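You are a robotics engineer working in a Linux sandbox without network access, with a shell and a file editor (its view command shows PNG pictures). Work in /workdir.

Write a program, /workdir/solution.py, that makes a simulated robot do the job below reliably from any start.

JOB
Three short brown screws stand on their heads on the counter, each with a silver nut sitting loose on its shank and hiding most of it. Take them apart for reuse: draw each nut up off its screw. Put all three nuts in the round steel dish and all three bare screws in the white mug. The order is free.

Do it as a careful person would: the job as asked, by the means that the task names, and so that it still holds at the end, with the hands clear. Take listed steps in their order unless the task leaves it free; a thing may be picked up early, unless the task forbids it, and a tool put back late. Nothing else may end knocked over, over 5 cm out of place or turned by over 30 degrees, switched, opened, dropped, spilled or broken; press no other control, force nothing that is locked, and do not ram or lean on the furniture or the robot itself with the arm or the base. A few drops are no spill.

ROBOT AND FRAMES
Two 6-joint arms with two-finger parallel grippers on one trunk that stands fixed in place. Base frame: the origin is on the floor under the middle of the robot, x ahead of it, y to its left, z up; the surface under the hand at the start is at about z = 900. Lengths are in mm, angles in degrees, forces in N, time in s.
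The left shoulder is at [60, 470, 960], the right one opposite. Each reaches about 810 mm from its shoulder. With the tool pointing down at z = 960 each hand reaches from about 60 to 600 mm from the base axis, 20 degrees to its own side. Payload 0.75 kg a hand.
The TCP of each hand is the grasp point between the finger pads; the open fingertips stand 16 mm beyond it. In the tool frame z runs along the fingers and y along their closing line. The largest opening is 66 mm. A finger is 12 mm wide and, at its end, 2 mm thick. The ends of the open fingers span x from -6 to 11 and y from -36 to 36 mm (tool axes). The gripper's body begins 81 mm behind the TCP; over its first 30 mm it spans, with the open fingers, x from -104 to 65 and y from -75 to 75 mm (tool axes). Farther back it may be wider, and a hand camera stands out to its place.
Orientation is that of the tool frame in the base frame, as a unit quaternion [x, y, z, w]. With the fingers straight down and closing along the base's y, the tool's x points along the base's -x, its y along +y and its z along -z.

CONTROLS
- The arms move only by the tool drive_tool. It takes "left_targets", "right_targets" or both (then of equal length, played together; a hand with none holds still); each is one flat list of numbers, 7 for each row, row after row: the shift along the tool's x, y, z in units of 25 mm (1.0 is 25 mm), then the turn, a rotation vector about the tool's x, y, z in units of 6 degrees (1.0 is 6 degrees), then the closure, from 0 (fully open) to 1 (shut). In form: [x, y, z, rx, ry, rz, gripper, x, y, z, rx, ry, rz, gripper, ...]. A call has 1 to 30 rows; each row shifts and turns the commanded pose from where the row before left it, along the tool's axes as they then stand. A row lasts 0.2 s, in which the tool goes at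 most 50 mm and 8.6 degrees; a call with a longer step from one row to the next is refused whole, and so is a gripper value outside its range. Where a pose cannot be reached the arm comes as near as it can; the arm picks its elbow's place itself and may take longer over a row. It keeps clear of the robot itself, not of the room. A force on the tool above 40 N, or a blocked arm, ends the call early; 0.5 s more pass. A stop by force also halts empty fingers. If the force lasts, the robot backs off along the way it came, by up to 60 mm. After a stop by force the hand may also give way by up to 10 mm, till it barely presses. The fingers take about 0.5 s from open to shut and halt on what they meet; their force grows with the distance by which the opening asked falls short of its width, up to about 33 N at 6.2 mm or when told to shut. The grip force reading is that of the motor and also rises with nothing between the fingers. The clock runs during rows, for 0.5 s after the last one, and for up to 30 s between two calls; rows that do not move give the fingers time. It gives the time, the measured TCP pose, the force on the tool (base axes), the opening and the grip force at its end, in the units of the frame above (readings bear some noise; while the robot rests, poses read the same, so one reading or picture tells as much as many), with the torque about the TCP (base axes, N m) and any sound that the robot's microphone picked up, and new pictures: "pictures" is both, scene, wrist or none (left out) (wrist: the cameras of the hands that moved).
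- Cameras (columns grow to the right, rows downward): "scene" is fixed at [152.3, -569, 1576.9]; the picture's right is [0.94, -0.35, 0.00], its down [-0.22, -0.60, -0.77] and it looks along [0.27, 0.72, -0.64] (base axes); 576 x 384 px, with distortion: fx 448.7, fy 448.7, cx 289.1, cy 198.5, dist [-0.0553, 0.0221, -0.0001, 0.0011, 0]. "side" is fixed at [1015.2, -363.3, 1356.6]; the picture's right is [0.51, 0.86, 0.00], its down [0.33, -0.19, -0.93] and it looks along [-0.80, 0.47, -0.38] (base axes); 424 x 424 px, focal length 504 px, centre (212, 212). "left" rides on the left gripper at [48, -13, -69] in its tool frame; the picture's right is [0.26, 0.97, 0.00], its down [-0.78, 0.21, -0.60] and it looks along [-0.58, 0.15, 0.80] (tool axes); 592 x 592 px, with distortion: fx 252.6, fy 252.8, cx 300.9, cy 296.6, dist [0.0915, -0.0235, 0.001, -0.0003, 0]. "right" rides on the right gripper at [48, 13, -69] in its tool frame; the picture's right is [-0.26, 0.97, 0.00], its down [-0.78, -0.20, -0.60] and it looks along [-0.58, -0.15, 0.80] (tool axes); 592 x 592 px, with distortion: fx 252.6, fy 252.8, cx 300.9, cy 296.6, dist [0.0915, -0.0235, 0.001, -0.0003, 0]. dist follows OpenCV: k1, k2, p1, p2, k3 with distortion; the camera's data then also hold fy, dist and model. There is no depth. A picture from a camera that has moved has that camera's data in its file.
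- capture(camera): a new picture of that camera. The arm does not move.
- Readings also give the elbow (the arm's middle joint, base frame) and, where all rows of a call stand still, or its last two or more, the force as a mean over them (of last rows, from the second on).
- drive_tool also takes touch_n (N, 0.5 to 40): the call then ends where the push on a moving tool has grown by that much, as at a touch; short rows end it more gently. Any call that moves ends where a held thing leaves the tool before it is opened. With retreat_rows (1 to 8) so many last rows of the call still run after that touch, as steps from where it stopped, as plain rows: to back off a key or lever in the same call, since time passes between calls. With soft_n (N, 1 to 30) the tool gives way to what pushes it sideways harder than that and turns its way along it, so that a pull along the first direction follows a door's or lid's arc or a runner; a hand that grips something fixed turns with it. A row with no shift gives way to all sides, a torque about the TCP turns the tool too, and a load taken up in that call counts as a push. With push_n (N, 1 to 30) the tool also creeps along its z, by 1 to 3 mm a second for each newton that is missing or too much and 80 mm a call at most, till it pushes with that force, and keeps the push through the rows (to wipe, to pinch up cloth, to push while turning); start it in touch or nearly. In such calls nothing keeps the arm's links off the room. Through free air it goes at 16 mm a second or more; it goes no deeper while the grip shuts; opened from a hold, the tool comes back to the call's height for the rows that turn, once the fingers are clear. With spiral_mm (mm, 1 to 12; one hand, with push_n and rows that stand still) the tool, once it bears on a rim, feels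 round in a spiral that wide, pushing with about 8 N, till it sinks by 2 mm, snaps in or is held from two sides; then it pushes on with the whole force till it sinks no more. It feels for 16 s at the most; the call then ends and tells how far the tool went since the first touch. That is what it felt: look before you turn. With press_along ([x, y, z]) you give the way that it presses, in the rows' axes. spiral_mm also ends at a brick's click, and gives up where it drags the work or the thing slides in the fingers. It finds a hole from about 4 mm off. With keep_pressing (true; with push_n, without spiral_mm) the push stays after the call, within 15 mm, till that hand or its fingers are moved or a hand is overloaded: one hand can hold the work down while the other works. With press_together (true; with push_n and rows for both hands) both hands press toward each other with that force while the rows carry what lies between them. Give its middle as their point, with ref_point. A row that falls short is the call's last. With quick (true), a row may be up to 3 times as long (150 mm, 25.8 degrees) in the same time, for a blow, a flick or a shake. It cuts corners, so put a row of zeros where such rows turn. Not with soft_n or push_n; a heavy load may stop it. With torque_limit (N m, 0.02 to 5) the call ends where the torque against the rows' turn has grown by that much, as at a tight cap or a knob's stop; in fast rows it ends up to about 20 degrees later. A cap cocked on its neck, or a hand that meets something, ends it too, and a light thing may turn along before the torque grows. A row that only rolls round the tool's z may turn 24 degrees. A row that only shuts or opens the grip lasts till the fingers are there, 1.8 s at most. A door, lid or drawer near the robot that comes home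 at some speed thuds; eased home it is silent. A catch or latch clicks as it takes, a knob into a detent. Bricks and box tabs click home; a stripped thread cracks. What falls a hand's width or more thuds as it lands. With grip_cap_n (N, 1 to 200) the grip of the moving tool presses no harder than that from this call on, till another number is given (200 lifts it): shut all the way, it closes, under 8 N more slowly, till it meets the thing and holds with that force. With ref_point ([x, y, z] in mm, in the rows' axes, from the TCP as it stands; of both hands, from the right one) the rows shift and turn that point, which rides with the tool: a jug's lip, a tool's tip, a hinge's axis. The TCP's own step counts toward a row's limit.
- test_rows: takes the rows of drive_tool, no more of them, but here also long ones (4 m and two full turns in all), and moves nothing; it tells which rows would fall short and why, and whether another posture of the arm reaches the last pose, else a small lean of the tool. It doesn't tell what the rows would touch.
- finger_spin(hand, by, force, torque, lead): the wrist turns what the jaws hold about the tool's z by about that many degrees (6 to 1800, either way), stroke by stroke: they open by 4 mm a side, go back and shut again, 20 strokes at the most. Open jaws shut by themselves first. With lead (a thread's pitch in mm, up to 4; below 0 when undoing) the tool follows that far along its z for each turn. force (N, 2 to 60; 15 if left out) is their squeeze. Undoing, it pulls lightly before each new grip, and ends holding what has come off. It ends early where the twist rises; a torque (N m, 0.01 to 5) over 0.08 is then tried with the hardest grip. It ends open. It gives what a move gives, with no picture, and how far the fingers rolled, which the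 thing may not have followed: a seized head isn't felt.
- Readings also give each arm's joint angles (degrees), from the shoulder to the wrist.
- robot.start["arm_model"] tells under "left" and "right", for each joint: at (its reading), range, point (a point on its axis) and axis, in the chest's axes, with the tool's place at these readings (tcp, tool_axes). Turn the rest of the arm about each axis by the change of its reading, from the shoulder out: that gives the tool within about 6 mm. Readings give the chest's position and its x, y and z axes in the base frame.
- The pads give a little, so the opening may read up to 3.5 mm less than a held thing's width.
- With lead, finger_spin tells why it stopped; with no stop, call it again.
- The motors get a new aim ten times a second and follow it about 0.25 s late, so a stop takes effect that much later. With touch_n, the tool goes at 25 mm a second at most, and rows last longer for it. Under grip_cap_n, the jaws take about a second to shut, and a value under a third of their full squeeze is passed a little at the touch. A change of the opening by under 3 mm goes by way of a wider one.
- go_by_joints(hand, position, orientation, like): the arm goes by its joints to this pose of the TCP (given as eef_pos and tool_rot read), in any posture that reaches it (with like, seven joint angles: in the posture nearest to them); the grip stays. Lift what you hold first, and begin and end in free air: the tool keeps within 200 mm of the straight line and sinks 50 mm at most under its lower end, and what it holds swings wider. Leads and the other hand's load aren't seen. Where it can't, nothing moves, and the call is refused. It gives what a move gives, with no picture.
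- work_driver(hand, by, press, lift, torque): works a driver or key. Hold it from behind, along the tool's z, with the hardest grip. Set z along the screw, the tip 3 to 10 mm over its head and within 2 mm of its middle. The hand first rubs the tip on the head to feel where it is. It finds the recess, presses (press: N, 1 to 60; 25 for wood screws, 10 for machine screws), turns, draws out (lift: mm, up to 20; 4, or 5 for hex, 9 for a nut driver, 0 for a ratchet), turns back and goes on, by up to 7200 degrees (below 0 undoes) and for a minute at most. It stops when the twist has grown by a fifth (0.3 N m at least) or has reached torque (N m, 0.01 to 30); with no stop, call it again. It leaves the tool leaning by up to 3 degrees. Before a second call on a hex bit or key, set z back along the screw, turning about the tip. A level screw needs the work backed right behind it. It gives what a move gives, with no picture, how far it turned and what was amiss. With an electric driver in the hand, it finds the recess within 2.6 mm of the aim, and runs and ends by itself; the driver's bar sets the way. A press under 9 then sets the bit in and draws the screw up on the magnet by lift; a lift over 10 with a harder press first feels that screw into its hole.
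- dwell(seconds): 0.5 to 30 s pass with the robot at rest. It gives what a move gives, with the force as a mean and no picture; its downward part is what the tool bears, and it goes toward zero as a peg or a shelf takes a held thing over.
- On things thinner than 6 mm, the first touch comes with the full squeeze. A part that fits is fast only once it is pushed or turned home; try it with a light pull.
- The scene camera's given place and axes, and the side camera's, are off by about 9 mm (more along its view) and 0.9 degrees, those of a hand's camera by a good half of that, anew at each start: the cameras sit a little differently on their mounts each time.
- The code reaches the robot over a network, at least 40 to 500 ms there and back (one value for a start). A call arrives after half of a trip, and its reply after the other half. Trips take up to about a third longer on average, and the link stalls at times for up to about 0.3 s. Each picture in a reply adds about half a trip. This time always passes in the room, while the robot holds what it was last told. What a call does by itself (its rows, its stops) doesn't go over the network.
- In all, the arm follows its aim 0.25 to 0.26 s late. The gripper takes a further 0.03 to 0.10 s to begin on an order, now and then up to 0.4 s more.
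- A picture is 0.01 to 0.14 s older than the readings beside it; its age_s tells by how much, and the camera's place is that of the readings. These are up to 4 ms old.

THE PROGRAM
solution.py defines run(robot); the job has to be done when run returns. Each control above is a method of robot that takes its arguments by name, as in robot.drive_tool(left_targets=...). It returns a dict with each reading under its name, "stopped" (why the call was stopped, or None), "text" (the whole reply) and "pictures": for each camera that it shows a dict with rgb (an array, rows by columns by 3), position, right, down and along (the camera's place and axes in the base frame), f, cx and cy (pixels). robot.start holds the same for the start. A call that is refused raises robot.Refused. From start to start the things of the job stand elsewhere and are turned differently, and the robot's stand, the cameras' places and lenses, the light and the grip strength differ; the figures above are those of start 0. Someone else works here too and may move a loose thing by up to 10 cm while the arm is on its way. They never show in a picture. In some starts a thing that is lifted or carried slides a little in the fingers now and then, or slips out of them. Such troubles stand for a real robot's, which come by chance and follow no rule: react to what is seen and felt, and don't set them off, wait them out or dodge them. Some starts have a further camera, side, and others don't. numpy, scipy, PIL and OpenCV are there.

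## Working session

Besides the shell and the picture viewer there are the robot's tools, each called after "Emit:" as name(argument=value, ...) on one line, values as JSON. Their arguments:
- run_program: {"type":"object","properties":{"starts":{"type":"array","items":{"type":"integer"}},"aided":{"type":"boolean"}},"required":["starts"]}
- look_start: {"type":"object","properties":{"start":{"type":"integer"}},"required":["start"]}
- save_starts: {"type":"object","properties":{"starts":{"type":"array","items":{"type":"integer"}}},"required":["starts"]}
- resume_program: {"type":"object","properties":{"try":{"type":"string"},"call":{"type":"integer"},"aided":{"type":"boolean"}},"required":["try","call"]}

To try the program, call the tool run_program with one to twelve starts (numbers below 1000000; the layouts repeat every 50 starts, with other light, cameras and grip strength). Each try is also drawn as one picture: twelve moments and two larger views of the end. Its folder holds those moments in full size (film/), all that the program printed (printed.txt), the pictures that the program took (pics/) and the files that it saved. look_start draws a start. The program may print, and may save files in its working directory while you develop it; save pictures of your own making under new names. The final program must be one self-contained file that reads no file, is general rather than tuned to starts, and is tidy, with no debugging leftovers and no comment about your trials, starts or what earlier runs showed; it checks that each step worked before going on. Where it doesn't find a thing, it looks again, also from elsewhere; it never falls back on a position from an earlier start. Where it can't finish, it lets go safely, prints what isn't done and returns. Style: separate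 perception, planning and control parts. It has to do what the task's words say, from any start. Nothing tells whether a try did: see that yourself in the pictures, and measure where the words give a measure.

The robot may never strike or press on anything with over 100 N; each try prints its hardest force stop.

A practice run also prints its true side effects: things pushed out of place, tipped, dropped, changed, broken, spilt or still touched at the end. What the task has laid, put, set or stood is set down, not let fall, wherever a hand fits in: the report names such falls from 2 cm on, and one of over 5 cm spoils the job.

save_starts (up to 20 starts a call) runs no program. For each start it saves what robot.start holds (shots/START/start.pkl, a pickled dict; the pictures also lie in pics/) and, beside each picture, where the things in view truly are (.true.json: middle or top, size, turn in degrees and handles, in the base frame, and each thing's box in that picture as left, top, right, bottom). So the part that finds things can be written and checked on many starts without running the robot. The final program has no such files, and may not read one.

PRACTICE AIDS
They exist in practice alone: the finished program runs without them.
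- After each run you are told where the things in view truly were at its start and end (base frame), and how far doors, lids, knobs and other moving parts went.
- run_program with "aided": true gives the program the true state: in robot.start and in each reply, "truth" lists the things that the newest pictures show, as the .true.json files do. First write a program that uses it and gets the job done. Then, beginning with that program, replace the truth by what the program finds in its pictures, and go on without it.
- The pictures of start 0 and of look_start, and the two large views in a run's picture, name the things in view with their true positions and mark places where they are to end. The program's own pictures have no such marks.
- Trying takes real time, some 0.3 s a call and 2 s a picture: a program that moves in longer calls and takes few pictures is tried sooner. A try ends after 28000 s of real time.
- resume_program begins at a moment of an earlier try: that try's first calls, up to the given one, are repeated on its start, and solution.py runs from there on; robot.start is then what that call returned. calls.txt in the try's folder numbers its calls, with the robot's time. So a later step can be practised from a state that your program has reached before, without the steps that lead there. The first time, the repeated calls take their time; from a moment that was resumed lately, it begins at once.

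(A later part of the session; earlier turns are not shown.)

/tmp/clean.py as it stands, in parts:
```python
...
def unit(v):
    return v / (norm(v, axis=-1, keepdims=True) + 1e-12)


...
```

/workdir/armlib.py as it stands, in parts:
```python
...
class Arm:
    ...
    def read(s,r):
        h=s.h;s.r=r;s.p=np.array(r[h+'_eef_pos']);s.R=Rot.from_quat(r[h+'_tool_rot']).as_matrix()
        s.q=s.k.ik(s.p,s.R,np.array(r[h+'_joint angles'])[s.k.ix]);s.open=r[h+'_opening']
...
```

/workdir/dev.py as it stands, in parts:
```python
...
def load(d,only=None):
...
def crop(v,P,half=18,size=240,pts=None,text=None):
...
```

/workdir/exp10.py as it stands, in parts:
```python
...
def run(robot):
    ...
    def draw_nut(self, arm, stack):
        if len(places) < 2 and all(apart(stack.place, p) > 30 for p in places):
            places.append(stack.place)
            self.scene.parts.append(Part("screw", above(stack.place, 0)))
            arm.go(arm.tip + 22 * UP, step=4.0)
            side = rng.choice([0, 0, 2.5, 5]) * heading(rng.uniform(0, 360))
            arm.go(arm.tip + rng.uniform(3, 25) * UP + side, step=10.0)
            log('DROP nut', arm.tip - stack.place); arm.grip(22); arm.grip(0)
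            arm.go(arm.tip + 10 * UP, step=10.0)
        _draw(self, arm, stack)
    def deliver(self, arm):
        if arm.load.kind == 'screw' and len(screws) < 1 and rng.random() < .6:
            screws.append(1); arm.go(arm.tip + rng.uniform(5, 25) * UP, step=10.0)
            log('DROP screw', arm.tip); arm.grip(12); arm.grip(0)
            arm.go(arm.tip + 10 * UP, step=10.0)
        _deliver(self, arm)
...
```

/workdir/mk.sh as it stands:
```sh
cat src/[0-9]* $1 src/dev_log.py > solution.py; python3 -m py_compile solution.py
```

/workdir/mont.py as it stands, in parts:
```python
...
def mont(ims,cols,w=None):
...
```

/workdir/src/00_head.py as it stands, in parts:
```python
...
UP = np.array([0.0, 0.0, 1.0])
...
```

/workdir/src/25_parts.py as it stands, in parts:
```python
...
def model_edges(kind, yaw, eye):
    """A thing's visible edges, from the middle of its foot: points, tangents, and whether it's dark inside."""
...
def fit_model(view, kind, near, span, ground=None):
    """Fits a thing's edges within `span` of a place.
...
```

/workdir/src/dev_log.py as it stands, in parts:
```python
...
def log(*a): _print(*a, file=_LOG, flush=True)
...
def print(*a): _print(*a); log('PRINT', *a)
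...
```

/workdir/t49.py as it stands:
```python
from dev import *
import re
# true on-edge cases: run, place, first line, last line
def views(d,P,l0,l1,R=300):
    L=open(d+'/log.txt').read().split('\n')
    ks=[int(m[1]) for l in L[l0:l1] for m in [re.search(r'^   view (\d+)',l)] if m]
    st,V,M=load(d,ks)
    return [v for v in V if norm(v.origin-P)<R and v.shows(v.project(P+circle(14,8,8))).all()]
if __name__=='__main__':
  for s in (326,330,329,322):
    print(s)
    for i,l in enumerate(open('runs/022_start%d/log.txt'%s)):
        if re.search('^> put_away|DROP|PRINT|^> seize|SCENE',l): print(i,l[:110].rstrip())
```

View /workdir/v/edge2.png

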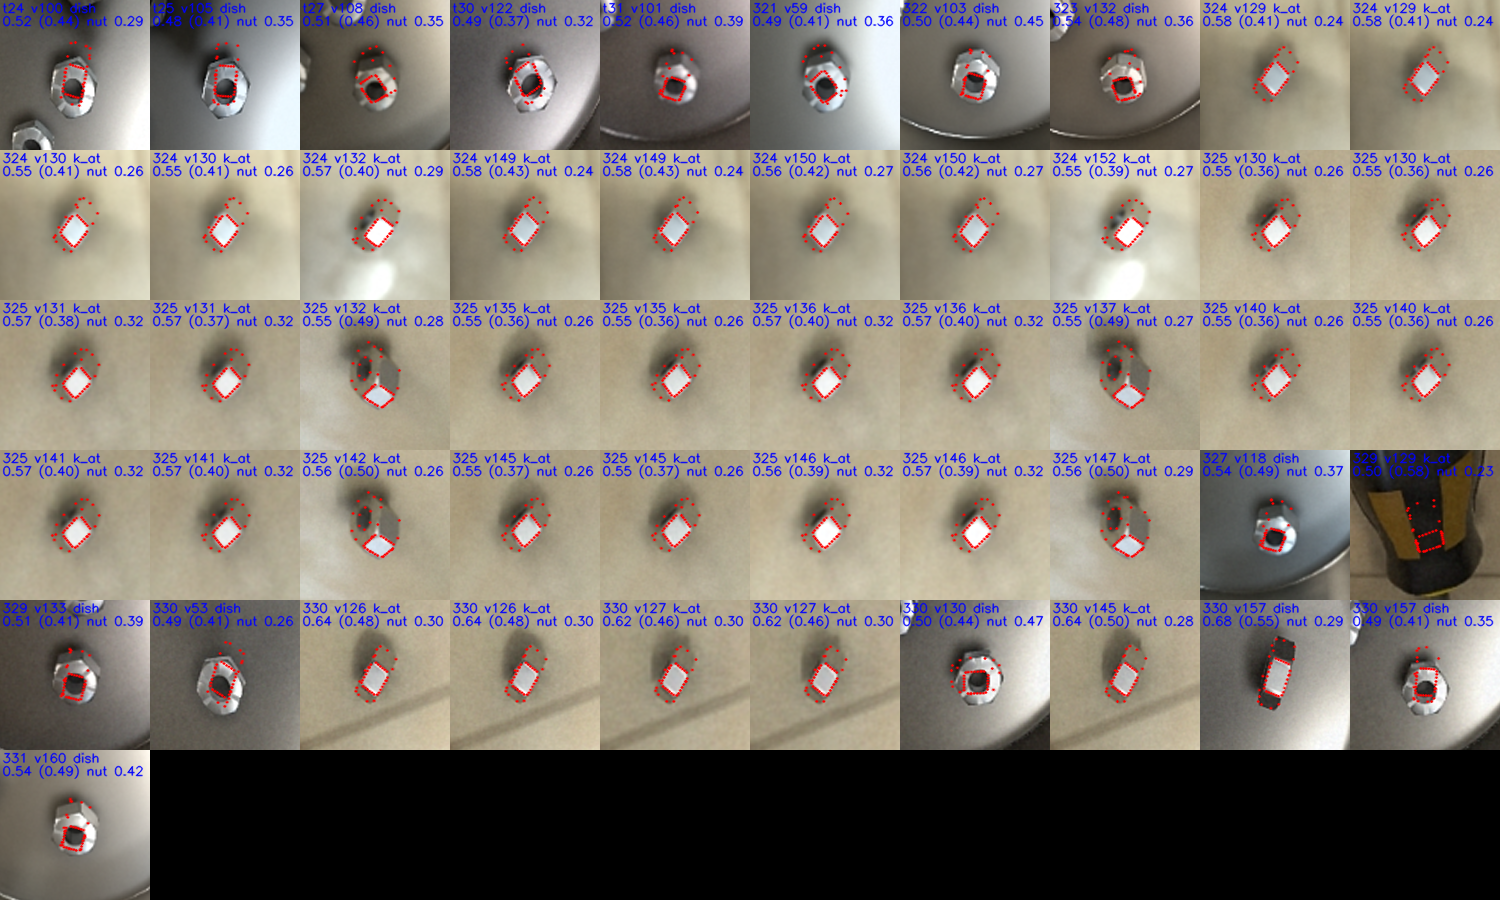

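```bash
cd /workdir && grep -n "^> store\|^> find_vessel\|open_track . S(dish\|^> set_down" runs/022_start325/log.txt | cut -c1-150; sed -n 196,227p runs/022_start325/log.txt | cut -c1-200; sed -n 522,544p runs/022_start325/log.txt | cut -c1-200; python3 - <<'EOF'
import pickle,re,numpy as np
R=pickle.load(open('/workdir/edge.pkl','rb'))
rx=re.compile(r'fit (\d+) nut near \[([^\]]*)\] -> \[([^\]]*)\] score ([\d.]+)')
for d,n,ctx,p,yaw,s,s0,bk,bs,im in R:
    if im is not None and 'dish' in ctx:
        P=[np.array(m[3].split(),float) for m in rx.finditer(open('/workdir/'+d+'/log.txt').read()) if int(m[1])==n and float(m[4])>.55]
        print(d[-3:],n,round(min([np.hypot(*(p-q)[:2]) for q in P],default=99),1),end=' | ')
EOF
```

```text
21:  = open_track . S(dish [447.4 101.6 891.8] 0.65) -> T([443.4 104.9 899.4] n1) cpu 0.0
152:> set_down . right Pose([354.    0.  903.8] yaw 58 tilt 5 cost 14 op None)
203:> find_vessel . left dish
207:  = open_track . S(dish [534.5 116.3 899.1] 0.67) . -> T([534.7 115.9 899.9] n1) cpu 0.0
216:> store . left Pose([525.7 131.5 918.8] yaw -37 tilt 10 cost 10 op None)
273:> store . right Pose([462.2 -33.1 935.5] yaw 47 tilt 15 cost 13 op None)
471:> store . right Pose([464.3 -31.8 935. ] yaw 47 tilt 15 cost 13 op None)
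533:> store . left Pose([520.8  89.1 919.4] yaw -62 tilt 15 cost 18 op None)
645:> set_down . left Pose([366.   12.  912.9] yaw -56 tilt 5 cost 11 op None)
701:> store . right Pose([472.2 -37.5 936.1] yaw 17 tilt 20 cost 17 op None)
   grip l t 181.3 (0,) 15.4 28.4 [356.5   2.5 902.4]  
   move l t 182.9 [355.7   3.9 924.4] err [ -0.8   0.9 -11.1] F [0.4, 0.5, -9.0] op 15.4  
  = plan_storing L L(nut 15.4 [ 1.  -0.   1.8]) . -> Pose([452.8 117.8 916.8] yaw -44 tilt 0 cost 0 op None) cpu 0.0
  = plan_storing L L(nut 15.4 [ 1.  -0.   1.8]) . -> Pose([452.8 117.8 916.8] yaw -44 tilt 0 cost 0 op None) cpu 0.0
   move l t 185.7 [ 352.2   10.2 1015. ] err [-0.  -0.4  2.5] F [-1.1, 0.2, -8.9] op 15.4  
   move l t 188.3 [ 452.8  117.8 1015. ] err [-0.9  1.5  7.5] F [0.4, -1.0, 4.3] op 15.4  
   view 38 left
> find_vessel . left dish
   move l t 192.0 [ 417.4  147.4 1123.9] err [ 2.   0.3 -4.4] F [8.6, -7.5, 1.0] op 15.4  
   view 39 left
  = add . S(mug [454.7 -46.4 896.1] 0.66) T([453.7 -42.  901.8] n10) -> T([453.7 -42.  901.8] n10) cpu 0.0 [ 0.8   0.   -0.07 -1.27 -0.73 -1.33 -0.36 -0.13 -0.15  1.03  0.37 -2.05]
  = open_track . S(dish [534.5 116.3 899.1] 0.67) . -> T([534.7 115.9 899.9] n1) cpu 0.0
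  = add . S(dish [534.5 116.3 899.1] 0.67) T([444.1 101.8 898.4] n8) -> T([534.7 115.9 899.9] n1) cpu 0.0 [ 0.8   0.   -0.08 -1.27 -0.74 -1.33 -0.37 -0.13 -0.15  1.03  0.37 -2.05]
  = vessels_in_place . left dish -> False cpu 2.4
  = plan_storing L L(nut 15.4 [ 1.  -0.   1.8]) . -> Pose([525.7 131.5 918.8] yaw -37 tilt 10 cost 10 op None) cpu 0.0
  = plan_storing L L(nut 15.4 [ 1.  -0.   1.8]) . -> Pose([525.7 131.5 918.8] yaw -37 tilt 10 cost 10 op None) cpu 0.0
   move l t 196.0 [ 512.1  141.6 1015. ] err [-1.6 -1.2  5.3] F [-14.2, 9.3, -4.5] op 15.4  
   view 40 left
  = add . S(dish [537.1 115.6 899.5] 0.70) T([536.7 115.6 899.8] n2) -> T([536.7 115.6 899.8] n2) cpu 0.0 [ 0.81 -0.   -0.07 -1.3  -0.77 -1.34 -0.38 -0.14 -0.15  1.02  0.36 -2.05]
  = vessels_in_place . left dish -> True cpu 1.3
> store . left Pose([525.7 131.5 918.8] yaw -37 tilt 10 cost 10 op None)
   move l t 200.3 [520.4 135.4 955.8] err [-0.5  0.4 -0.8] F [-2.5, 1.2, 3.5] op 15.4  
   view 41 left
      fit 41 dish near [536.7 115.6 899.8] -> [537.1 116.  899.8] score 0.68 share 0.51 yaw 0 
   move l t 201.8 [522.8 135.5 955.8] err [ 0.1 -1.1  0.2] F [-21.3, 14.6, -7.2] op 15.4  
   move l t 203.4 [526.4 132.8 930.4] err [ 0.4 -0.1  0.9] F [3.2, -2.7, 5.8] op 15.4  
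   move l t 205.2 [528.1 131.6 918.6] err [ 1.   1.6 -2. ] F [13.4, -9.9, 10.5] op 15.4  
   grip l t 206.2 (22,) 22.4 0.1 [528.8 133.2 916.6]  
   move l t 208.0 [522.8 135.5 955.8] err [ 0.5  1.2 -8.4] F [1.2, 1.0, -7.9] op 22.4  
   view 42 left
      fit 42 dish near [537.1 116.  899.8] -> [537.4 116.2 899.8] score 0.63 share 0.55 yaw 0 
> put_away . P(screw [ 358.  -198.4  900. ] sb0)
   move l t 416.5 [450.  210.1 930.4] err [ 0.3 -0.5 -1.9] F [1.2, 0.7, -8.4] op 15.4  
   move l t 418.1 [450.3 209.6 953.5] err [ 0.2 -0.  -0.1] F [1.0, 0.2, -8.5] op 15.4  
   view 79 left
      fit 79 screw near [449.9 208.7 900.9] -> [450.7 208.3 897.3] score 0.72 share 0.93 yaw 0 [-1.21 -0.47]
  = plan_storing L L(nut 15.4 [-0.7 -0.   1.5]) . -> Pose([520.8  89.1 919.4] yaw -62 tilt 15 cost 18 op None) cpu 0.1
  = plan_storing L L(nut 15.4 [-0.7 -0.   1.5]) . -> Pose([520.8  89.1 919.4] yaw -62 tilt 15 cost 18 op None) cpu 0.1
   move l t 420.9 [ 450.4  209.2 1015. ] err [0.6 0.  3.5] F [-16.7, 11.3, -9.4] op 15.4  
   move l t 423.9 [ 508.7  111.7 1015. ] err [ 0.2 -0.5 -1. ] F [-21.0, 14.0, -8.7] op 15.4  
   view 80 left
  = add . S(dish [536.8 114.9 899.2] 0.66) T([536.  115.1 899.7] n6) -> T([536.  115.1 899.7] n6) cpu 0.0 [ 0.93  0.12 -0.2  -1.38 -0.72 -1.07 -0.24 -0.09 -0.24  0.9   0.61 -1.88]
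  = vessels_in_place . left dish -> True cpu 1.2
> store . left Pose([520.8  89.1 919.4] yaw -62 tilt 15 cost 18 op None)
   move l t 427.9 [516.1  97.9 956.7] err [-0.9  1.  -1.9] F [4.2, -2.3, 6.3] op 15.4  
   view 81 left
      fit 81 dish near [536.  115.1 899.7] -> [536.7 115.4 897.7] score 0.59 share 0.40 yaw 0 
   move l t 429.4 [516.7  98.7 956.7] err [-0.3  0.5 -1.4] F [-22.6, 15.8, -7.2] op 15.4  
   move l t 431.0 [520.2  92.2 929. ] err [0.2 0.2 1.7] F [4.2, -1.8, 4.7] op 15.4  
   move l t 432.8 [521.7  89.5 917.4] err [ 0.3 -0.4 -0.1] F [2.5, -0.5, 5.9] op 15.4  
   grip l t 433.8 (22,) 22.4 0.5 [522.1  88.9 915. ]  
   move l t 436.2 [516.7  98.7 956.7] err [-1.7 -0.5 -2.1] F [-1.0, 0.6, -8.7] op 22.4  
   view 82 left
      fit 82 dish near [536.7 115.4 897.7] -> [536.4 115.6 897.4] score 0.61 share 0.45 yaw 0 
> put_away . P(screw [449.9 208.7 900. ] sb0)
t24 100 4.9 | t25 105 4.8 | t27 108 7.3 | t30 122 4.8 | t31 101 5.6 | 321 59 5.1 | 322 103 3.4 | 323 132 7.8 | 327 118 8.8 | 329 133 3.6 | 330 53 5.6 | 330 130 3.0 | 330 157 42.8 | 330 157 5.8 | 331 160 5.1 | 
```

```bash
cd /workdir && sed -i 's/len(places) < 2/len(places) < 3/; s/rng.choice(\[0, 0, 2.5, 5\])/rng.uniform(1.5, 4.5)/; s/rng.random() < .6/rng.random() < .2/' exp10.py && sh mk.sh exp10.py
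```

```text
(no output)
```

Emit:
run_program(starts=[350,351,352,353,354,355,356,357,358,359,360,361])

```text
start 350: the program ran to its end; ended at 941 s after 458 calls; force stops 0; side effects: none; picture: runs/023_start350/film.png
truly, at the start (base frame, mm): nut middle [490.0, -210.0, 910.0], turned -90.0 degrees; steel parts dish middle [504.0, 87.0, 921.0], turned -76.0 degrees; tube screw middle [490.0, -210.0, 911.0], turned -90.0 degrees; enamel mug middle [424.0, -82.0, 940.0], turned -25.0 degrees; nut middle [360.0, -200.0, 910.0], turned -90.0 degrees; tube screw middle [360.0, -200.0, 911.0], turned -90.0 degrees; nut middle [450.0, 210.0, 910.0], turned -90.0 degrees; tube screw middle [450.0, 210.0, 911.0], turned -90.0 degrees
truly, at the end (base frame, mm): nut middle [528.0, 103.0, 918.0], turned -160.0 degrees; steel parts dish middle [504.0, 87.0, 921.0], turned -76.0 degrees; tube screw middle [428.0, -84.0, 916.0], turned -51.0 degrees; enamel mug middle [424.0, -82.0, 940.0], turned -25.0 degrees; nut middle [487.0, 63.0, 918.0], turned 54.0 degrees; tube screw middle [424.0, -53.0, 911.0], turned 26.0 degrees; nut middle [495.0, 103.0, 918.0], turned -101.0 degrees; water bottle middle [490.0, -605.0, 1006.0], turned -90.0 degrees; kettle lid middle [378.0, -755.0, 1037.0], turned 180.0 degrees; stove kettle middle [395.0, -755.0, 1012.0], turned 180.0 degrees
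Setback with a nut: it slipped out of the fingers.
Setback with a nut on edge: there's no room to take it.
Setback with a nut: it slipped out of the fingers.
Setback with a nut: it slipped out of the fingers.
All nuts are in the dish.
All screws are in the mug.

start 351: the program ran to its end; ended at 1541 s after 577 calls; force stops 0; side effects: none; picture: runs/023_start351/film.png
truly, at the start (base frame, mm): nut middle [490.0, -160.0, 910.0], turned -90.0 degrees; steel parts dish middle [522.0, 90.0, 921.0], turned -63.0 degrees; tube screw middle [490.0, -160.0, 911.0], turned -90.0 degrees; enamel mug middle [528.0, -77.0, 940.0], turned -3.0 degrees; nut middle [360.0, -150.0, 910.0], turned -90.0 degrees; tube screw middle [360.0, -150.0, 911.0], turned -90.0 degrees; nut middle [450.0, 260.0, 910.0], turned -90.0 degrees; tube screw middle [450.0, 260.0, 911.0], turned -90.0 degrees; lid middle [490.0, -555.0, 1110.0], turned -90.0 degrees
truly, at the end (base frame, mm): nut middle [367.0, 41.0, 908.0], turned -122.0 degrees; steel parts dish middle [522.0, 90.0, 921.0], turned -63.0 degrees; tube screw middle [535.0, -69.0, 915.0], turned -139.0 degrees; enamel mug middle [528.0, -77.0, 940.0], turned -3.0 degrees; nut middle [514.0, 110.0, 922.0], turned -39.0 degrees; tube screw middle [527.0, -96.0, 911.0], turned 51.0 degrees; nut middle [512.0, 76.0, 918.0], turned -39.0 degrees; lid middle [490.0, -555.0, 1110.0], turned -90.0 degrees; water bottle middle [490.0, -555.0, 1006.0], turned -90.0 degrees; kettle lid middle [378.0, -705.0, 1037.0], turned 180.0 degrees; stove kettle middle [395.0, -705.0, 1012.0], turned 180.0 degrees
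Setback with a nut: it slipped out of the fingers.
Setback with a nut: it slipped out of the fingers.
Setback with a nut: it slipped out of the fingers.
Not done: only 2 of 3 nuts are known to be in the dish.
All screws are in the mug.

start 352: the program ran to its end; ended at 586 s after 324 calls; force stops 0; side effects: none; picture: runs/023_start352/film.png
truly, at the start (base frame, mm): nut middle [440.0, -210.0, 910.0], turned -90.0 degrees; steel parts dish middle [353.0, 73.0, 921.0], turned -70.0 degrees; tube screw middle [440.0, -210.0, 911.0], turned -90.0 degrees; enamel mug middle [393.0, -115.0, 940.0], turned 12.0 degrees; nut middle [310.0, -200.0, 910.0], turned -90.0 degrees; tube screw middle [310.0, -200.0, 911.0], turned -90.0 degrees; nut middle [400.0, 210.0, 910.0], turned -90.0 degrees; tube screw middle [400.0, 210.0, 911.0], turned -90.0 degrees; flat screwdriver middle [677.0, 387.0, 912.0], turned 32.0 degrees
truly, at the end (base frame, mm): nut middle [384.0, 75.0, 922.0], turned 62.0 degrees; steel parts dish middle [353.0, 73.0, 921.0], turned -70.0 degrees; tube screw middle [354.0, -124.0, 911.0], turned -102.0 degrees; enamel mug middle [393.0, -115.0, 940.0], turned 12.0 degrees; nut middle [344.0, 59.0, 922.0], turned -118.0 degrees; tube screw middle [380.0, -124.0, 915.0], turned -83.0 degrees; nut middle [337.0, 99.0, 918.0], turned -173.0 degrees; tube screw middle [379.0, -117.0, 921.0], turned 115.0 degrees; lid middle [440.0, -605.0, 1110.0], turned -90.0 degrees; water bottle middle [440.0, -605.0, 1006.0], turned -90.0 degrees; flat screwdriver middle [677.0, 387.0, 912.0], turned 32.0 degrees; stove kettle middle [345.0, -755.0, 1012.0], turned 180.0 degrees; cross-head screwdriver middle [726.0, 280.0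, 913.0], turned 16.0 degrees
Setback with a nut: it slipped out of the fingers.
Setback with a nut: it slipped out of the fingers.
Setback with a nut: it slipped out of the fingers.
All nuts are in the dish.
All screws are in the mug.

start 353: the program ran to its end; ended at 568 s after 285 calls; force stops 0; side effects: none; picture: runs/023_start353/film.png
truly, at the start (base frame, mm): nut middle [490.0, -160.0, 910.0], turned -90.0 degrees; steel parts dish middle [370.0, 125.0, 921.0], turned -34.0 degrees; tube screw middle [490.0, -160.0, 911.0], turned -90.0 degrees; enamel mug middle [375.0, -46.0, 940.0], turned -13.0 degrees; nut middle [360.0, -150.0, 910.0], turned -90.0 degrees; tube screw middle [360.0, -150.0, 911.0], turned -90.0 degrees; nut middle [450.0, 260.0, 910.0], turned -90.0 degrees; tube screw middle [450.0, 260.0, 911.0], turned -90.0 degrees
truly, at the end (base frame, mm): nut middle [381.0, 141.0, 918.0], turned 1.0 degrees; steel parts dish middle [370.0, 125.0, 921.0], turned -34.0 degrees; tube screw middle [353.0, -51.0, 915.0], turned -60.0 degrees; enamel mug middle [375.0, -46.0, 940.0], turned -13.0 degrees; nut middle [360.0, 113.0, 918.0], turned 3.0 degrees; tube screw middle [371.0, -31.0, 911.0], turned 10.0 degrees; nut middle [397.0, 109.0, 918.0], turned 132.0 degrees; tube screw middle [369.0, -61.0, 916.0], turned -122.0 degrees; water bottle middle [490.0, -555.0, 1006.0], turned -90.0 degrees; kettle lid middle [378.0, -705.0, 1037.0], turned 180.0 degrees; stove kettle middle [395.0, -705.0, 1012.0], turned 180.0 degrees
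Setback with a nut: it slipped out of the fingers.
Setback with a nut: it slipped out of the fingers.
Setback with a nut: it slipped out of the fingers.
All nuts are in the dish.
All screws are in the mug.

start 354: the program ran to its end; ended at 857 s after 412 calls; force stops 0; side effects: none; picture: runs/023_start354/film.png
truly, at the start (base frame, mm): nut middle [540.0, -210.0, 910.0], turned -90.0 degrees; steel parts dish middle [584.0, 56.0, 921.0], turned -1.0 degrees; tube screw middle [540.0, -210.0, 911.0], turned -90.0 degrees; enamel mug middle [433.0, 24.0, 940.0], turned 80.0 degrees; nut middle [410.0, -200.0, 910.0], turned -90.0 degrees; tube screw middle [410.0, -200.0, 911.0], turned -90.0 degrees; nut middle [500.0, 210.0, 910.0], turned -90.0 degrees; tube screw middle [500.0, 210.0, 911.0], turned -90.0 degrees
truly, at the end (base frame, mm): nut middle [575.0, 72.0, 918.0], turned 81.0 degrees; steel parts dish middle [584.0, 56.0, 921.0], turned -1.0 degrees; tube screw middle [388.0, 87.0, 915.0], turned -78.0 degrees; enamel mug middle [401.0, 84.0, 940.0], turned 80.0 degrees; nut middle [611.0, 58.0, 918.0], turned 81.0 degrees; tube screw middle [397.0, 77.0, 914.0], turned -154.0 degrees; nut middle [584.0, 24.0, 918.0], turned -159.0 degrees; tube screw middle [400.0, 48.0, 911.0], turned 150.0 degrees; lid middle [540.0, -605.0, 1110.0], turned -90.0 degrees; water bottle middle [540.0, -605.0, 1006.0], turned -90.0 degrees; kettle lid middle [428.0, -755.0, 1037.0], turned 180.0 degrees; stove kettle middle [445.0, -755.0, 1012.0], turned 180.0 degrees
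Setback with a nut: it slipped out of the fingers.
Setback with a nut: it slipped out of the fingers.
Setback with a nut: it slipped out of the fingers.
All nuts are in the dish.
All screws are in the mug.

start 355: the program ran to its end; ended at 1268 s after 554 calls; force stops 0; side effects: none; picture: runs/023_start355/film.png
truly, at the start (base frame, mm): nut middle [540.0, -160.0, 910.0], turned -90.0 degrees; steel parts dish middle [432.0, 143.0, 921.0], turned -103.0 degrees; tube screw middle [540.0, -160.0, 911.0], turned -90.0 degrees; enamel mug middle [412.0, -55.0, 940.0], turned -40.0 degrees; nut middle [410.0, -150.0, 910.0], turned -90.0 degrees; tube screw middle [410.0, -150.0, 911.0], turned -90.0 degrees; nut middle [500.0, 260.0, 910.0], turned -90.0 degrees; tube screw middle [500.0, 260.0, 911.0], turned -90.0 degrees
truly, at the end (base frame, mm): nut middle [458.0, 128.0, 918.0], turned 20.0 degrees; steel parts dish middle [432.0, 143.0, 921.0], turned -103.0 degrees; tube screw middle [401.0, -36.0, 915.0], turned -40.0 degrees; enamel mug middle [412.0, -55.0, 940.0], turned -40.0 degrees; nut middle [404.0, -160.0, 909.0], turned -71.0 degrees; tube screw middle [409.0, -149.0, 911.0], turned -88.0 degrees; nut middle [432.0, 143.0, 918.0], turned -41.0 degrees; tube screw middle [384.0, -61.0, 911.0], turned 79.0 degrees; lid middle [540.0, -555.0, 1110.0], turned -90.0 degrees; water bottle middle [540.0, -555.0, 1006.0], turned -90.0 degrees; kettle lid middle [428.0, -705.0, 1037.0], turned 180.0 degrees; stove kettle middle [445.0, -705.0, 1012.0], turned 180.0 degrees
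truly, parts that move: yoke clamp screw turns from 0 (shut) to 1080 (open) degrees: 0 at the start, 0 to 0 on the way, 0 at the end
Setback with a nut: it slipped out of the fingers.
Setback with a nut: it slipped out of the fingers.
Setback with a nut: there's no room to take it.
Setback with a nut: there's no room to take it.
Setback with a screw: there's no room to take it.
Setback with a screw: there's no room to take it.
Setback with a nut: it slipped out of the fingers.
Setback with a nut: there's no room to take it.
Setback with a nut: there's no room to take it.
Setback with a screw: there's no room to take it.
Setback with a screw: there's no room to take it.
Setback with a screw: it isn't where it was.
Setback with a screw: it isn't where it was.
Setback with a screw: it isn't where it was.
Setback with a screw: it isn't where it was.
Not done: only 2 of 3 nuts are known to be in the dish.
Not done: only 2 of 3 screws are known to be in the mug.

start 356: the program ran to its end; ended at 1463 s after 582 calls; force stops 0; side effects: nut was let fall 4 cm into its place; picture: runs/023_start356/film.png
truly, at the start (base frame, mm): nut middle [440.0, -160.0, 910.0], turned -90.0 degrees; steel parts dish middle [306.0, 120.0, 921.0], turned -81.0 degrees; tube screw middle [440.0, -160.0, 911.0], turned -90.0 degrees; enamel mug middle [423.0, -61.0, 940.0], turned 97.0 degrees; nut middle [310.0, -150.0, 910.0], turned -90.0 degrees; tube screw middle [310.0, -150.0, 911.0], turned -90.0 degrees; nut middle [400.0, 260.0, 910.0], turned -90.0 degrees; tube screw middle [400.0, 260.0, 911.0], turned -90.0 degrees
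truly, at the end (base frame, mm): nut middle [294.0, 107.0, 918.0], turned 7.0 degrees; steel parts dish middle [306.0, 120.0, 921.0], turned -81.0 degrees; tube screw middle [438.0, -71.0, 915.0], turned -56.0 degrees; enamel mug middle [423.0, -61.0, 940.0], turned 97.0 degrees; nut middle [338.0, 122.0, 922.0], turned 67.0 degrees; nut middle [337.0, 181.0, 904.0], turned -78.0 degrees; tube screw middle [429.0, -49.0, 911.0], turned 134.0 degrees; lid middle [440.0, -555.0, 1110.0], turned -90.0 degrees; water bottle middle [440.0, -555.0, 1006.0], turned -90.0 degrees; kettle lid middle [328.0, -705.0, 1037.0], turned 180.0 degrees; stove kettle middle [345.0, -705.0, 1012.0], turned 180.0 degrees; flat screwdriver middle [678.0, 437.0, 912.0], turned 31.0 degrees; cross-head screwdriver middle [726.0, 330.0, 913.0], turned 16.0 degrees
truly, parts that move: kitchen scale tare button slides from 0 (shut) to 2 (open) mm: -0 at the start, -0 to -0 on the way, -0 at the end; yoke clamp screw turns from 0 (shut) to 1080 (open) degrees: 0 at the start, 0 to 0 on the way, 0 at the end
Setback with a nut: it slipped out of the fingers.
Setback with a nut: it slipped out of the fingers.
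Setback with a nut: it slipped out of the fingers.
Setback with a nut on edge: it isn't where it was.
Setback with a nut on edge: it isn't where it was.
Setback with a nut on edge: it isn't where it was.
Setback with a nut on edge: it isn't where it was.
Setback with a nut on edge: it isn't where it was.
Setback with a nut on edge: it isn't where it was.
Setback with a nut on edge: it isn't where it was.
Setback with a nut on edge: it isn't where it was.
Not done: only 2 of 3 nuts are known to be in the dish.
All screws are in the mug.

start 357: the program ran to its end; ended at 720 s after 378 calls; force stops 0; side effects: none; picture: runs/023_start357/film.png
truly, at the start (base frame, mm): nut middle [490.0, -210.0, 910.0], turned -90.0 degrees; steel parts dish middle [489.0, 98.0, 921.0], turned 180.0 degrees; tube screw middle [490.0, -210.0, 911.0], turned -90.0 degrees; enamel mug middle [410.0, -83.0, 940.0], turned -19.0 degrees; nut middle [360.0, -200.0, 910.0], turned -90.0 degrees; tube screw middle [360.0, -200.0, 911.0], turned -90.0 degrees; nut middle [450.0, 210.0, 910.0], turned -90.0 degrees; tube screw middle [450.0, 210.0, 911.0], turned -90.0 degrees
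truly, at the end (base frame, mm): nut middle [520.0, 97.0, 918.0], turned 19.0 degrees; steel parts dish middle [489.0, 98.0, 921.0], turned 180.0 degrees; tube screw middle [399.0, -84.0, 914.0], turned -51.0 degrees; enamel mug middle [410.0, -83.0, 940.0], turned -19.0 degrees; nut middle [480.0, 114.0, 918.0], turned 139.0 degrees; tube screw middle [388.0, -74.0, 915.0], turned -98.0 degrees; nut middle [465.0, 82.0, 922.0], turned 140.0 degrees; tube screw middle [378.0, -90.0, 916.0], turned -49.0 degrees; lid middle [490.0, -605.0, 1110.0], turned -90.0 degrees; water bottle middle [490.0, -605.0, 1006.0], turned -90.0 degrees; kettle lid middle [378.0, -755.0, 1037.0], turned 180.0 degrees; stove kettle middle [395.0, -755.0, 1012.0], turned 180.0 degrees
Setback with a nut: it slipped out of the fingers.
Setback with a nut: it slipped out of the fingers.
Setback with a nut: it slipped out of the fingers.
All nuts are in the dish.
All screws are in the mug.

start 358: the program ran to its end; ended at 566 s after 319 calls; force stops 0; side effects: none; picture: runs/023_start358/film.png
truly, at the start (base frame, mm): nut middle [490.0, -260.0, 910.0], turned -90.0 degrees; steel parts dish middle [491.0, 31.0, 921.0], turned -122.0 degrees; tube screw middle [490.0, -260.0, 911.0], turned -90.0 degrees; enamel mug middle [535.0, -163.0, 940.0], turned -82.0 degrees; nut middle [360.0, -250.0, 910.0], turned -90.0 degrees; tube screw middle [360.0, -250.0, 911.0], turned -90.0 degrees; nut middle [450.0, 160.0, 910.0], turned -90.0 degrees; tube screw middle [450.0, 160.0, 911.0], turned -90.0 degrees
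truly, at the end (base frame, mm): nut middle [501.0, 47.0, 918.0], turned -130.0 degrees; steel parts dish middle [491.0, 31.0, 921.0], turned -122.0 degrees; tube screw middle [527.0, -129.0, 915.0], turned 1.0 degrees; enamel mug middle [535.0, -163.0, 940.0], turned -82.0 degrees; nut middle [484.0, 18.0, 918.0], turned -70.0 degrees; tube screw middle [556.0, -136.0, 911.0], turned -45.0 degrees; nut middle [465.0, 45.0, 918.0], turned -105.0 degrees; tube screw middle [541.0, -154.0, 917.0], turned -159.0 degrees; lid middle [490.0, -655.0, 1110.0], turned -90.0 degrees; water bottle middle [490.0, -655.0, 1006.0], turned -90.0 degrees
Setback with a nut: it slipped out of the fingers.
Setback with a nut: it slipped out of the fingers.
Setback with a nut: it slipped out of the fingers.
All nuts are in the dish.
All screws are in the mug.

start 359: the program ran to its end; ended at 616 s after 313 calls; force stops 0; side effects: none; picture: runs/023_start359/film.png
truly, at the start (base frame, mm): nut middle [490.0, -210.0, 910.0], turned -90.0 degrees; steel parts dish middle [379.0, 94.0, 921.0], turned 10.0 degrees; tube screw middle [490.0, -210.0, 911.0], turned -90.0 degrees; enamel mug middle [454.0, -82.0, 940.0], turned -155.0 degrees; nut middle [360.0, -200.0, 910.0], turned -90.0 degrees; tube screw middle [360.0, -200.0, 911.0], turned -90.0 degrees; nut middle [450.0, 210.0, 910.0], turned -90.0 degrees; tube screw middle [450.0, 210.0, 911.0], turned -90.0 degrees
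truly, at the end (base frame, mm): nut middle [387.0, 110.0, 918.0], turned -60.0 degrees; steel parts dish middle [379.0, 94.0, 921.0], turned 10.0 degrees; tube screw middle [488.0, -71.0, 916.0], turned -82.0 degrees; enamel mug middle [454.0, -82.0, 940.0], turned -155.0 degrees; nut middle [369.0, 78.0, 918.0], turned 61.0 degrees; tube screw middle [469.0, -79.0, 915.0], turned -76.0 degrees; nut middle [406.0, 77.0, 918.0], turned 155.0 degrees; tube screw middle [474.0, -53.0, 915.0], turned -113.0 degrees; water bottle middle [490.0, -605.0, 1006.0], turned -90.0 degrees; kettle lid middle [378.0, -755.0, 1037.0], turned 180.0 degrees; stove kettle middle [395.0, -755.0, 1012.0], turned 180.0 degrees
Setback with a nut: it slipped out of the fingers.
Setback with a nut: it slipped out of the fingers.
Setback with a nut: it slipped out of the fingers.
All nuts are in the dish.
All screws are in the mug.

start 360: the program ran to its end; ended at 838 s after 394 calls; force stops 0; side effects: none; picture: runs/023_start360/film.png
truly, at the start (base frame, mm): nut middle [490.0, -260.0, 910.0], turned -90.0 degrees; steel parts dish middle [525.0, 52.0, 921.0], turned -179.0 degrees; tube screw middle [490.0, -260.0, 911.0], turned -90.0 degrees; enamel mug middle [361.0, -96.0, 940.0], turned -70.0 degrees; nut middle [360.0, -250.0, 910.0], turned -90.0 degrees; tube screw middle [360.0, -250.0, 911.0], turned -90.0 degrees; nut middle [450.0, 160.0, 910.0], turned -90.0 degrees; tube screw middle [450.0, 160.0, 911.0], turned -90.0 degrees
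truly, at the end (base frame, mm): nut middle [535.0, 35.0, 918.0], turned -42.0 degrees; steel parts dish middle [525.0, 52.0, 921.0], turned -179.0 degrees; tube screw middle [370.0, -69.0, 914.0], turned -33.0 degrees; enamel mug middle [361.0, -96.0, 940.0], turned -71.0 degrees; nut middle [515.0, 69.0, 918.0], turned 19.0 degrees; tube screw middle [357.0, -76.0, 915.0], turned -93.0 degrees; nut middle [555.0, 66.0, 918.0], turned -103.0 degrees; lid middle [490.0, -655.0, 1110.0], turned -90.0 degrees; water bottle middle [490.0, -655.0, 1006.0], turned -90.0 degrees
Setback with a nut: it slipped out of the fingers.
Setback with a nut: it isn't where it was.
Setback with a nut: it slipped out of the fingers.
Setback with a nut: it slipped out of the fingers.
All nuts are in the dish.
All screws are in the mug.

start 361: the program ran to its end; ended at 931 s after 448 calls; force stops 0; side effects: none; picture: runs/023_start361/film.png
truly, at the start (base frame, mm): nut middle [490.0, -210.0, 910.0], turned -90.0 degrees; steel parts dish middle [487.0, 85.0, 921.0], turned 109.0 degrees; tube screw middle [490.0, -210.0, 911.0], turned -90.0 degrees; enamel mug middle [441.0, -95.0, 940.0], turned 80.0 degrees; nut middle [360.0, -200.0, 910.0], turned -90.0 degrees; tube screw middle [360.0, -200.0, 911.0], turned -90.0 degrees; nut middle [450.0, 210.0, 910.0], turned -90.0 degrees; tube screw middle [450.0, 210.0, 911.0], turned -90.0 degrees
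truly, at the end (base frame, mm): nut middle [477.0, 67.0, 922.0], turned 137.0 degrees; steel parts dish middle [487.0, 85.0, 921.0], turned 109.0 degrees; tube screw middle [383.0, -54.0, 915.0], turned 28.0 degrees; enamel mug middle [365.0, -56.0, 940.0], turned 82.0 degrees; nut middle [516.0, 98.0, 922.0], turned -42.0 degrees; tube screw middle [360.0, -68.0, 915.0], turned -96.0 degrees; nut middle [472.0, 110.0, 918.0], turned -103.0 degrees; tube screw middle [347.0, -50.0, 915.0], turned 89.0 degrees; lid middle [490.0, -605.0, 1110.0], turned -90.0 degrees; water bottle middle [490.0, -605.0, 1006.0], turned -90.0 degrees; kettle lid middle [378.0, -755.0, 1037.0], turned 180.0 degrees; stove kettle middle [395.0, -755.0, 1012.0], turned 180.0 degrees; flat screwdriver middle [727.0, 387.0, 912.0], turned 32.0 degrees
Setback with a nut: it slipped out of the fingers.
Setback with a nut: it slipped out of the fingers.
Setback with a nut: it slipped out of the fingers.
All nuts are in the dish.
All screws are in the mug.
```

```bash
cd /workdir && for s in 351 355 356; do echo == $s; grep -n "^> put_away\|SCENE\|PRINT\|identify.*-> S\|DROP" runs/023_start$s/log.txt | sed 's/  = identify . . P([^)]*) . . //; s/ cpu.*//; s/> put_away . //; s/PRINT Setback with//' | cut -c1-70 | tr '\n' ';' ; echo; done
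```

```text
== 351
53:SCENE P(stack [ 492.7 -161.4  900. ] sb0) P(stack [452.8 257.5 900.;54:P(stack [ 363.1 -151.2  900. ] sb0);68:-> S(stack [ 363.8 -149.2  897.6] 0.73);95:DROP nut [-3.16 -0.9  46.54];99: a nut: it slipped out of the fingers.;102:P(nut [ 359.3 -152.   900. ] sb0);111:-> S(nut on edge [ 369.1 -190.1  898.4] 0.53);113:P(nut on edge [ 368.9 -190.1  899.8] sb0);123:-> S(nut on edge [ 369.7 -190.2  898. ] 0.61);162:P(nut on edge [370.3  37.2 900. ] sb0);202:-> S(nut on edge [370.3  36.7 897.9] 0.49);252:P(screw [ 363.1 -150.7  900. ] sb0);265:-> S(screw [ 362.1 -148.4  900.4] 0.71);310:P(stack [452.8 257.5 900. ] sb0);324:-> S(stack [452.7 261.  898. ] 0.72);351:DROP nut [-2.27 -0.92 47.77];355: a nut: it slipped out of the fingers.;358:P(nut [449.1 261.1 900. ] sb0);367:-> S(nut [435.7 295.9 898. ] 0.68);369:P(nut [435.5 295.7 899.8] sb0);378:-> S(nut [435.8 294.9 898. ] 0.68);422:P(screw [451.5 262.3 900. ] sb0);433:-> S(screw [453.8 261.5 899.6] 0.74);475:P(screw [370.4 -38.9 900. ] sb0);489:-> S(screw [369.9 -42.7 900.4] 0.73);538:P(stack [ 492.7 -161.4  900. ] sb0);552:-> S(stack [ 491.7 -158.3  899.7] 0.66);586:DROP nut [-5.11 -2.65 48.68];590: a nut: it slipped out of the fingers.;593:P(nut [ 487.1 -161.9  900. ] sb0);704:P(screw [ 491.8 -159.5  900. ] sb0);717:-> S(screw [ 488.4 -159.7  900.2] 0.72);855:SCENE P(nut [ 391.  -196.4  900. ] sb0) 282.0 [357.  358.5];856:P(nut [ 391.  -196.4  900. ] sb0);867:-> S(nut on edge [ 394.3 -199.3  898. ] 0.57);906:P(nut on edge [367.2  40.6 900. ] sb0);998:SCENE P(nut [365.1  41.  900. ] sb0) 282.0 [357.  358.5];999:P(nut [365.1  41.  900. ] sb0);1179:SCENE P(nut [674. 280. 900.] sb0) 282.0 [357.  358.5];1180:P(nut [674. 280. 900.] sb0);1299:SCENE P(nut [365.2  40.6 900. ] sb0) 282.0 [357.  358.5];1300:P(nut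 [365.2  40.6 900. ] sb0);1395:PRINT Not done: only 2 of 3 nuts are known to be in the dish.;1396:PRINT All screws are in the mug.;
== 355
51:SCENE P(stack [ 537.9 -157.3  900. ] sb0) P(stack [ 410.4 -148.   9;52:P(stack [499.9 262.9 900. ] sb0);63:-> S(stack [501.8 261.4 898. ] 0.65);90:DROP nut [-2.7   0.23 49.98];94: a nut: it slipped out of the fingers.;97:P(nut [498.1 259.9 900. ] sb0);113:-> S(nut [436.7 260.4 898. ] 0.65);115:P(nut [436.6 260.6 899.9] sb0);124:-> S(nut [436.5 260.1 898. ] 0.68);175:P(screw [500.4 260.2 900. ] sb0);186:-> S(screw [503.7 260.7 898. ] 0.70);226:P(screw [527.7 -54.5 900. ] sb0);238:-> S(screw [526.9 -54.7 900.7] 0.73);285:P(stack [ 410.4 -148.   900. ] sb0);299:-> S(stack [ 412.3 -148.   898. ] 0.71);336:DROP nut [-1.65 -4.21 36.92];340: a nut: it slipped out of the fingers.;343:P(nut [ 409.6 -153.2  900. ] sb0);358:-> S(nut [ 405.5 -161.4  897.9] 0.54);361: a nut: there's no room to take it.;363:P(nut [ 405.3 -161.6  899.9] sb1);371:-> S(nut [ 405.7 -161.2  897.9] 0.51);374: a nut: there's no room to take it.;376:P(screw [ 411.9 -149.1  900. ] sb0);383:-> S(screw [ 411.6 -146.6  896.9] 0.50);386: a screw: there's no room to take it.;388:P(screw [ 411.3 -147.   899.6] sb1);397:-> S(screw [ 411.5 -147.4  896.8] 0.49);400: a screw: there's no room to take it.;402:P(stack [ 537.9 -157.3  900. ] sb0);414:-> S(stack [ 541.5 -157.5  899.3] 0.61);450:DROP nut [-2.29 -0.52 45.07];454: a nut: it slipped out of the fingers.;457:P(nut [ 540.2 -157.8  900. ] sb0);466:-> S(nut [ 512.6 -181.4  898.1] 0.67);468:P(nut [ 512.3 -181.5  899.7] sb0);478:-> S(nut [ 512.5 -181.1  897.8] 0.63);530:P(nut [358.   45.6 900. ] sb0);544:-> S(nut [354.7  43.7 899.2] 0.59);592:P(screw [ 541.6 -157.5  900. ] sb0);603:-> S(screw [ 541.  -156.5  899.3] 0.73);647:P(nut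 [ 405.5 -161.4  899.8] sb2);657:-> S(nut [ 405.8 -160.5  897.4] 0.51);660: a nut: there's no room to take it.;662:P(nut [ 405.6 -160.7  899.7] sb3);669:-> S(nut [ 405.4 -159.6  896.3] 0.51);672: a nut: there's no room to take it.;674:P(screw [ 411.2 -147.8  899.6] sb2);684:-> S(screw [ 411.1 -145.5  897.6] 0.48);687: a screw: there's no room to take it.;689:P(screw [ 410.9 -145.7  899.6] sb3);695:-> S(screw [ 411.  -146.3  897.7] 0.50);698: a screw: there's no room to take it.;790:SCENE P(stack [719.6 301.  900. ] sb0) 332.0 [321.];791:P(stack [719.6 301.  900. ] sb0);929:SCENE P(stack [ 408.1 -148.   900. ] sb0) 332.0 [321.];930:P(stack [ 408.1 -148.   900. ] sb0);944:-> S(screw [ 410.6 -146.1  896.6] 0.49);960: a screw: it isn't where it was.;963:P(screw [ 410.2 -146.8  900. ] sb1);976:-> S(screw [ 410.9 -146.3  898. ] 0.50);988: a screw: it isn't where it was.;991:P(screw [ 410.7 -146.5  899.7] sb2);1004:-> S(screw [ 410.8 -146.3  896.8] 0.51);1020: a screw: it isn't where it was.;1023:P(screw [ 410.2 -147.   899.6] sb3);1036:-> S(screw [ 410.7 -146.4  896.9] 0.49);1052: a screw: it isn't where it was.;1146:SCENE P(stack [720.  299.8 900. ] sb0) 332.0 [321.];1147:P(stack [720.  299.8 900. ] sb0);1285:SCENE P(stack [696. 388. 900.] sb0) 332.0 [321.];1286:P(stack [696. 388. 900.] sb0);1379:PRINT Not done: only 2 of 3 nuts are known to be in the dish.;1380:PRINT Not done: only 2 of 3 screws are known to be in the mug.;
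== 356
47:SCENE P(stack [ 433.  -154.3  900. ] sb0) P(stack [384.2 253.9 900.;48:P(stack [ 304.  -147.1  900. ] sb0);62:-> S(stack [ 305.2 -146.4  898. ] 0.72);90:DROP nut [-2.75 -2.49 50.07];94: a nut: it slipped out of the fingers.;97:P(nut [ 302.4 -145.2  900. ] sb0);192:P(screw [ 305.7 -144.1  900. ] sb0);207:-> S(screw [ 307.5 -145.3  898. ] 0.69);252:P(stack [384.2 253.9 900. ] sb0);265:-> S(stack [394.  258.2 900.8] 0.63);295:DROP nut [-0.81 -1.95 49.55];299: a nut: it slipped out of the fingers.;302:P(nut [398.4 262.2 900. ] sb0);391:P(screw [400.2 263.8 900. ] sb0);403:-> S(screw [401.3 261.1 898. ] 0.72);443:P(screw [302.4 -36.5 900. ] sb0);459:-> S(screw [299.8 -37.  898. ] 0.73);503:P(stack [ 433.  -154.3  900. ] sb0);517:-> S(stack [ 440.  -155.7  898. ] 0.71);551:DROP nut [-2.13 -1.51 49.93];555: a nut: it slipped out of the fingers.;558:P(nut [ 438.7 -157.1  900. ] sb0);570:-> S(nut [ 381.2 -137.1  898.1] 0.61);572:P(nut [ 381.4 -137.4  899.8] sb0);583:-> S(nut [ 381.2 -137.1  898. ] 0.71);630:P(screw [ 440.5 -155.8  900. ] sb0);643:-> S(screw [ 439.1 -156.3  898. ] 0.73);775:SCENE P(nut [ 278. -132.  900.] sb0) P(nut [ 692.9 -428.2  900. ] ;776:P(nut [ 692.9 -428.2  900. ] sb0);854:P(nut [ 278. -132.  900.] sb0);866:-> S(nut on edge [ 278.2 -133.2  898. ] 0.53);952:SCENE P(nut [678.4 435.2 900. ] sb0) 230.0 [97.5];953:P(nut [678.4 435.2 900. ] sb0);962:-> S(nut on edge [678.8 425.7 901.8] 0.53);977: a nut on edge: it isn't where it was.;980:P(nut on edge [677.3 428.8 902.2] sb1);990:-> S(nut on edge [677.3 425.8 904.1] 0.53);1005: a nut on edge: it isn't where it was.;1008:P(nut on edge [677.3 428.3 902.4] sb2);1018:-> S(nut on edge [678.1 425.6 904.2] 0.53);1033: a nut on edge: it isn't where it was.;1036:P(nut on edge [677.8 427.5 902.2] sb3);1046:-> S(nut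 on edge [678.1 425.9 904.2] 0.52);1061: a nut on edge: it isn't where it was.;1149:SCENE P(nut [690.5 439.6 900. ] sb0) 197.0 [97.5];1150:P(nut [690.5 439.6 900. ] sb0);1160:-> S(nut on edge [680.6 425.6 901.9] 0.49);1180: a nut on edge: it isn't where it was.;1183:P(nut on edge [676.7 420.  897.9] sb1);1193:-> S(nut on edge [681.  425.1 899.8] 0.51);1208: a nut on edge: it isn't where it was.;1211:P(nut on edge [682.1 425.4 899.7] sb2);1221:-> S(nut on edge [680.9 426.1 901.7] 0.49);1236: a nut on edge: it isn't where it was.;1239:P(nut on edge [680.2 423.2 899. ] sb3);1256:-> S(nut on edge [678.8 425.5 901. ] 0.53);1271: a nut on edge: it isn't where it was.;1316:SCENE P(nut [ 702.7 -435.6  900. ] sb0) 230.0 [97.5];1317:P(nut [ 702.7 -435.6  900. ] sb0);1397:PRINT Not done: only 2 of 3 nuts are known to be in the dish.;1398:PRINT All screws are in the mug.;
```

```bash
cd /workdir && cat > t52.py <<'EOF'
from t49 import *
cases=[('runs/023_start351',(367,41),'nut on edge',906,1390,20,18),('runs/023_start355',(410,-147),'screw',343,1052,26,9),('runs/023_start356',(337,181),'nut',302,1390,45,9),('runs/023_start356',(678,426),'nut on edge',953,1270,45,9)]
ims=[]
for d,P,kind,a,b,h,most in cases:
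    P=np.r_[P,900.];seen=[]
    for v in views(d,P,a,b):
        if any(norm(v.origin-o)<18 for o in seen) or len(seen)>=most: continue
        seen.append(v.origin)
        f=fit_model(v,kind,P,8,900)
        pts=f.place+model_edges(f.kind,f.yaw,unit(v.origin-f.place))[0]
        ims.append(crop(v,P+8*UP,h,170,pts[::3],'%s v%d d%.0f\n%.2f yaw %.0f el %.0f'%(d[-3:],v.n,norm(v.origin-P),f.score,f.yaw,np.degrees(np.arcsin(unit(v.origin-P)[2])))))
    while len(ims)%9: ims.append(0*ims[0])
cv2.imwrite('v/edge3.png',mont(ims,9))
EOF
python3 t52.py
```

```text
(no output)
```

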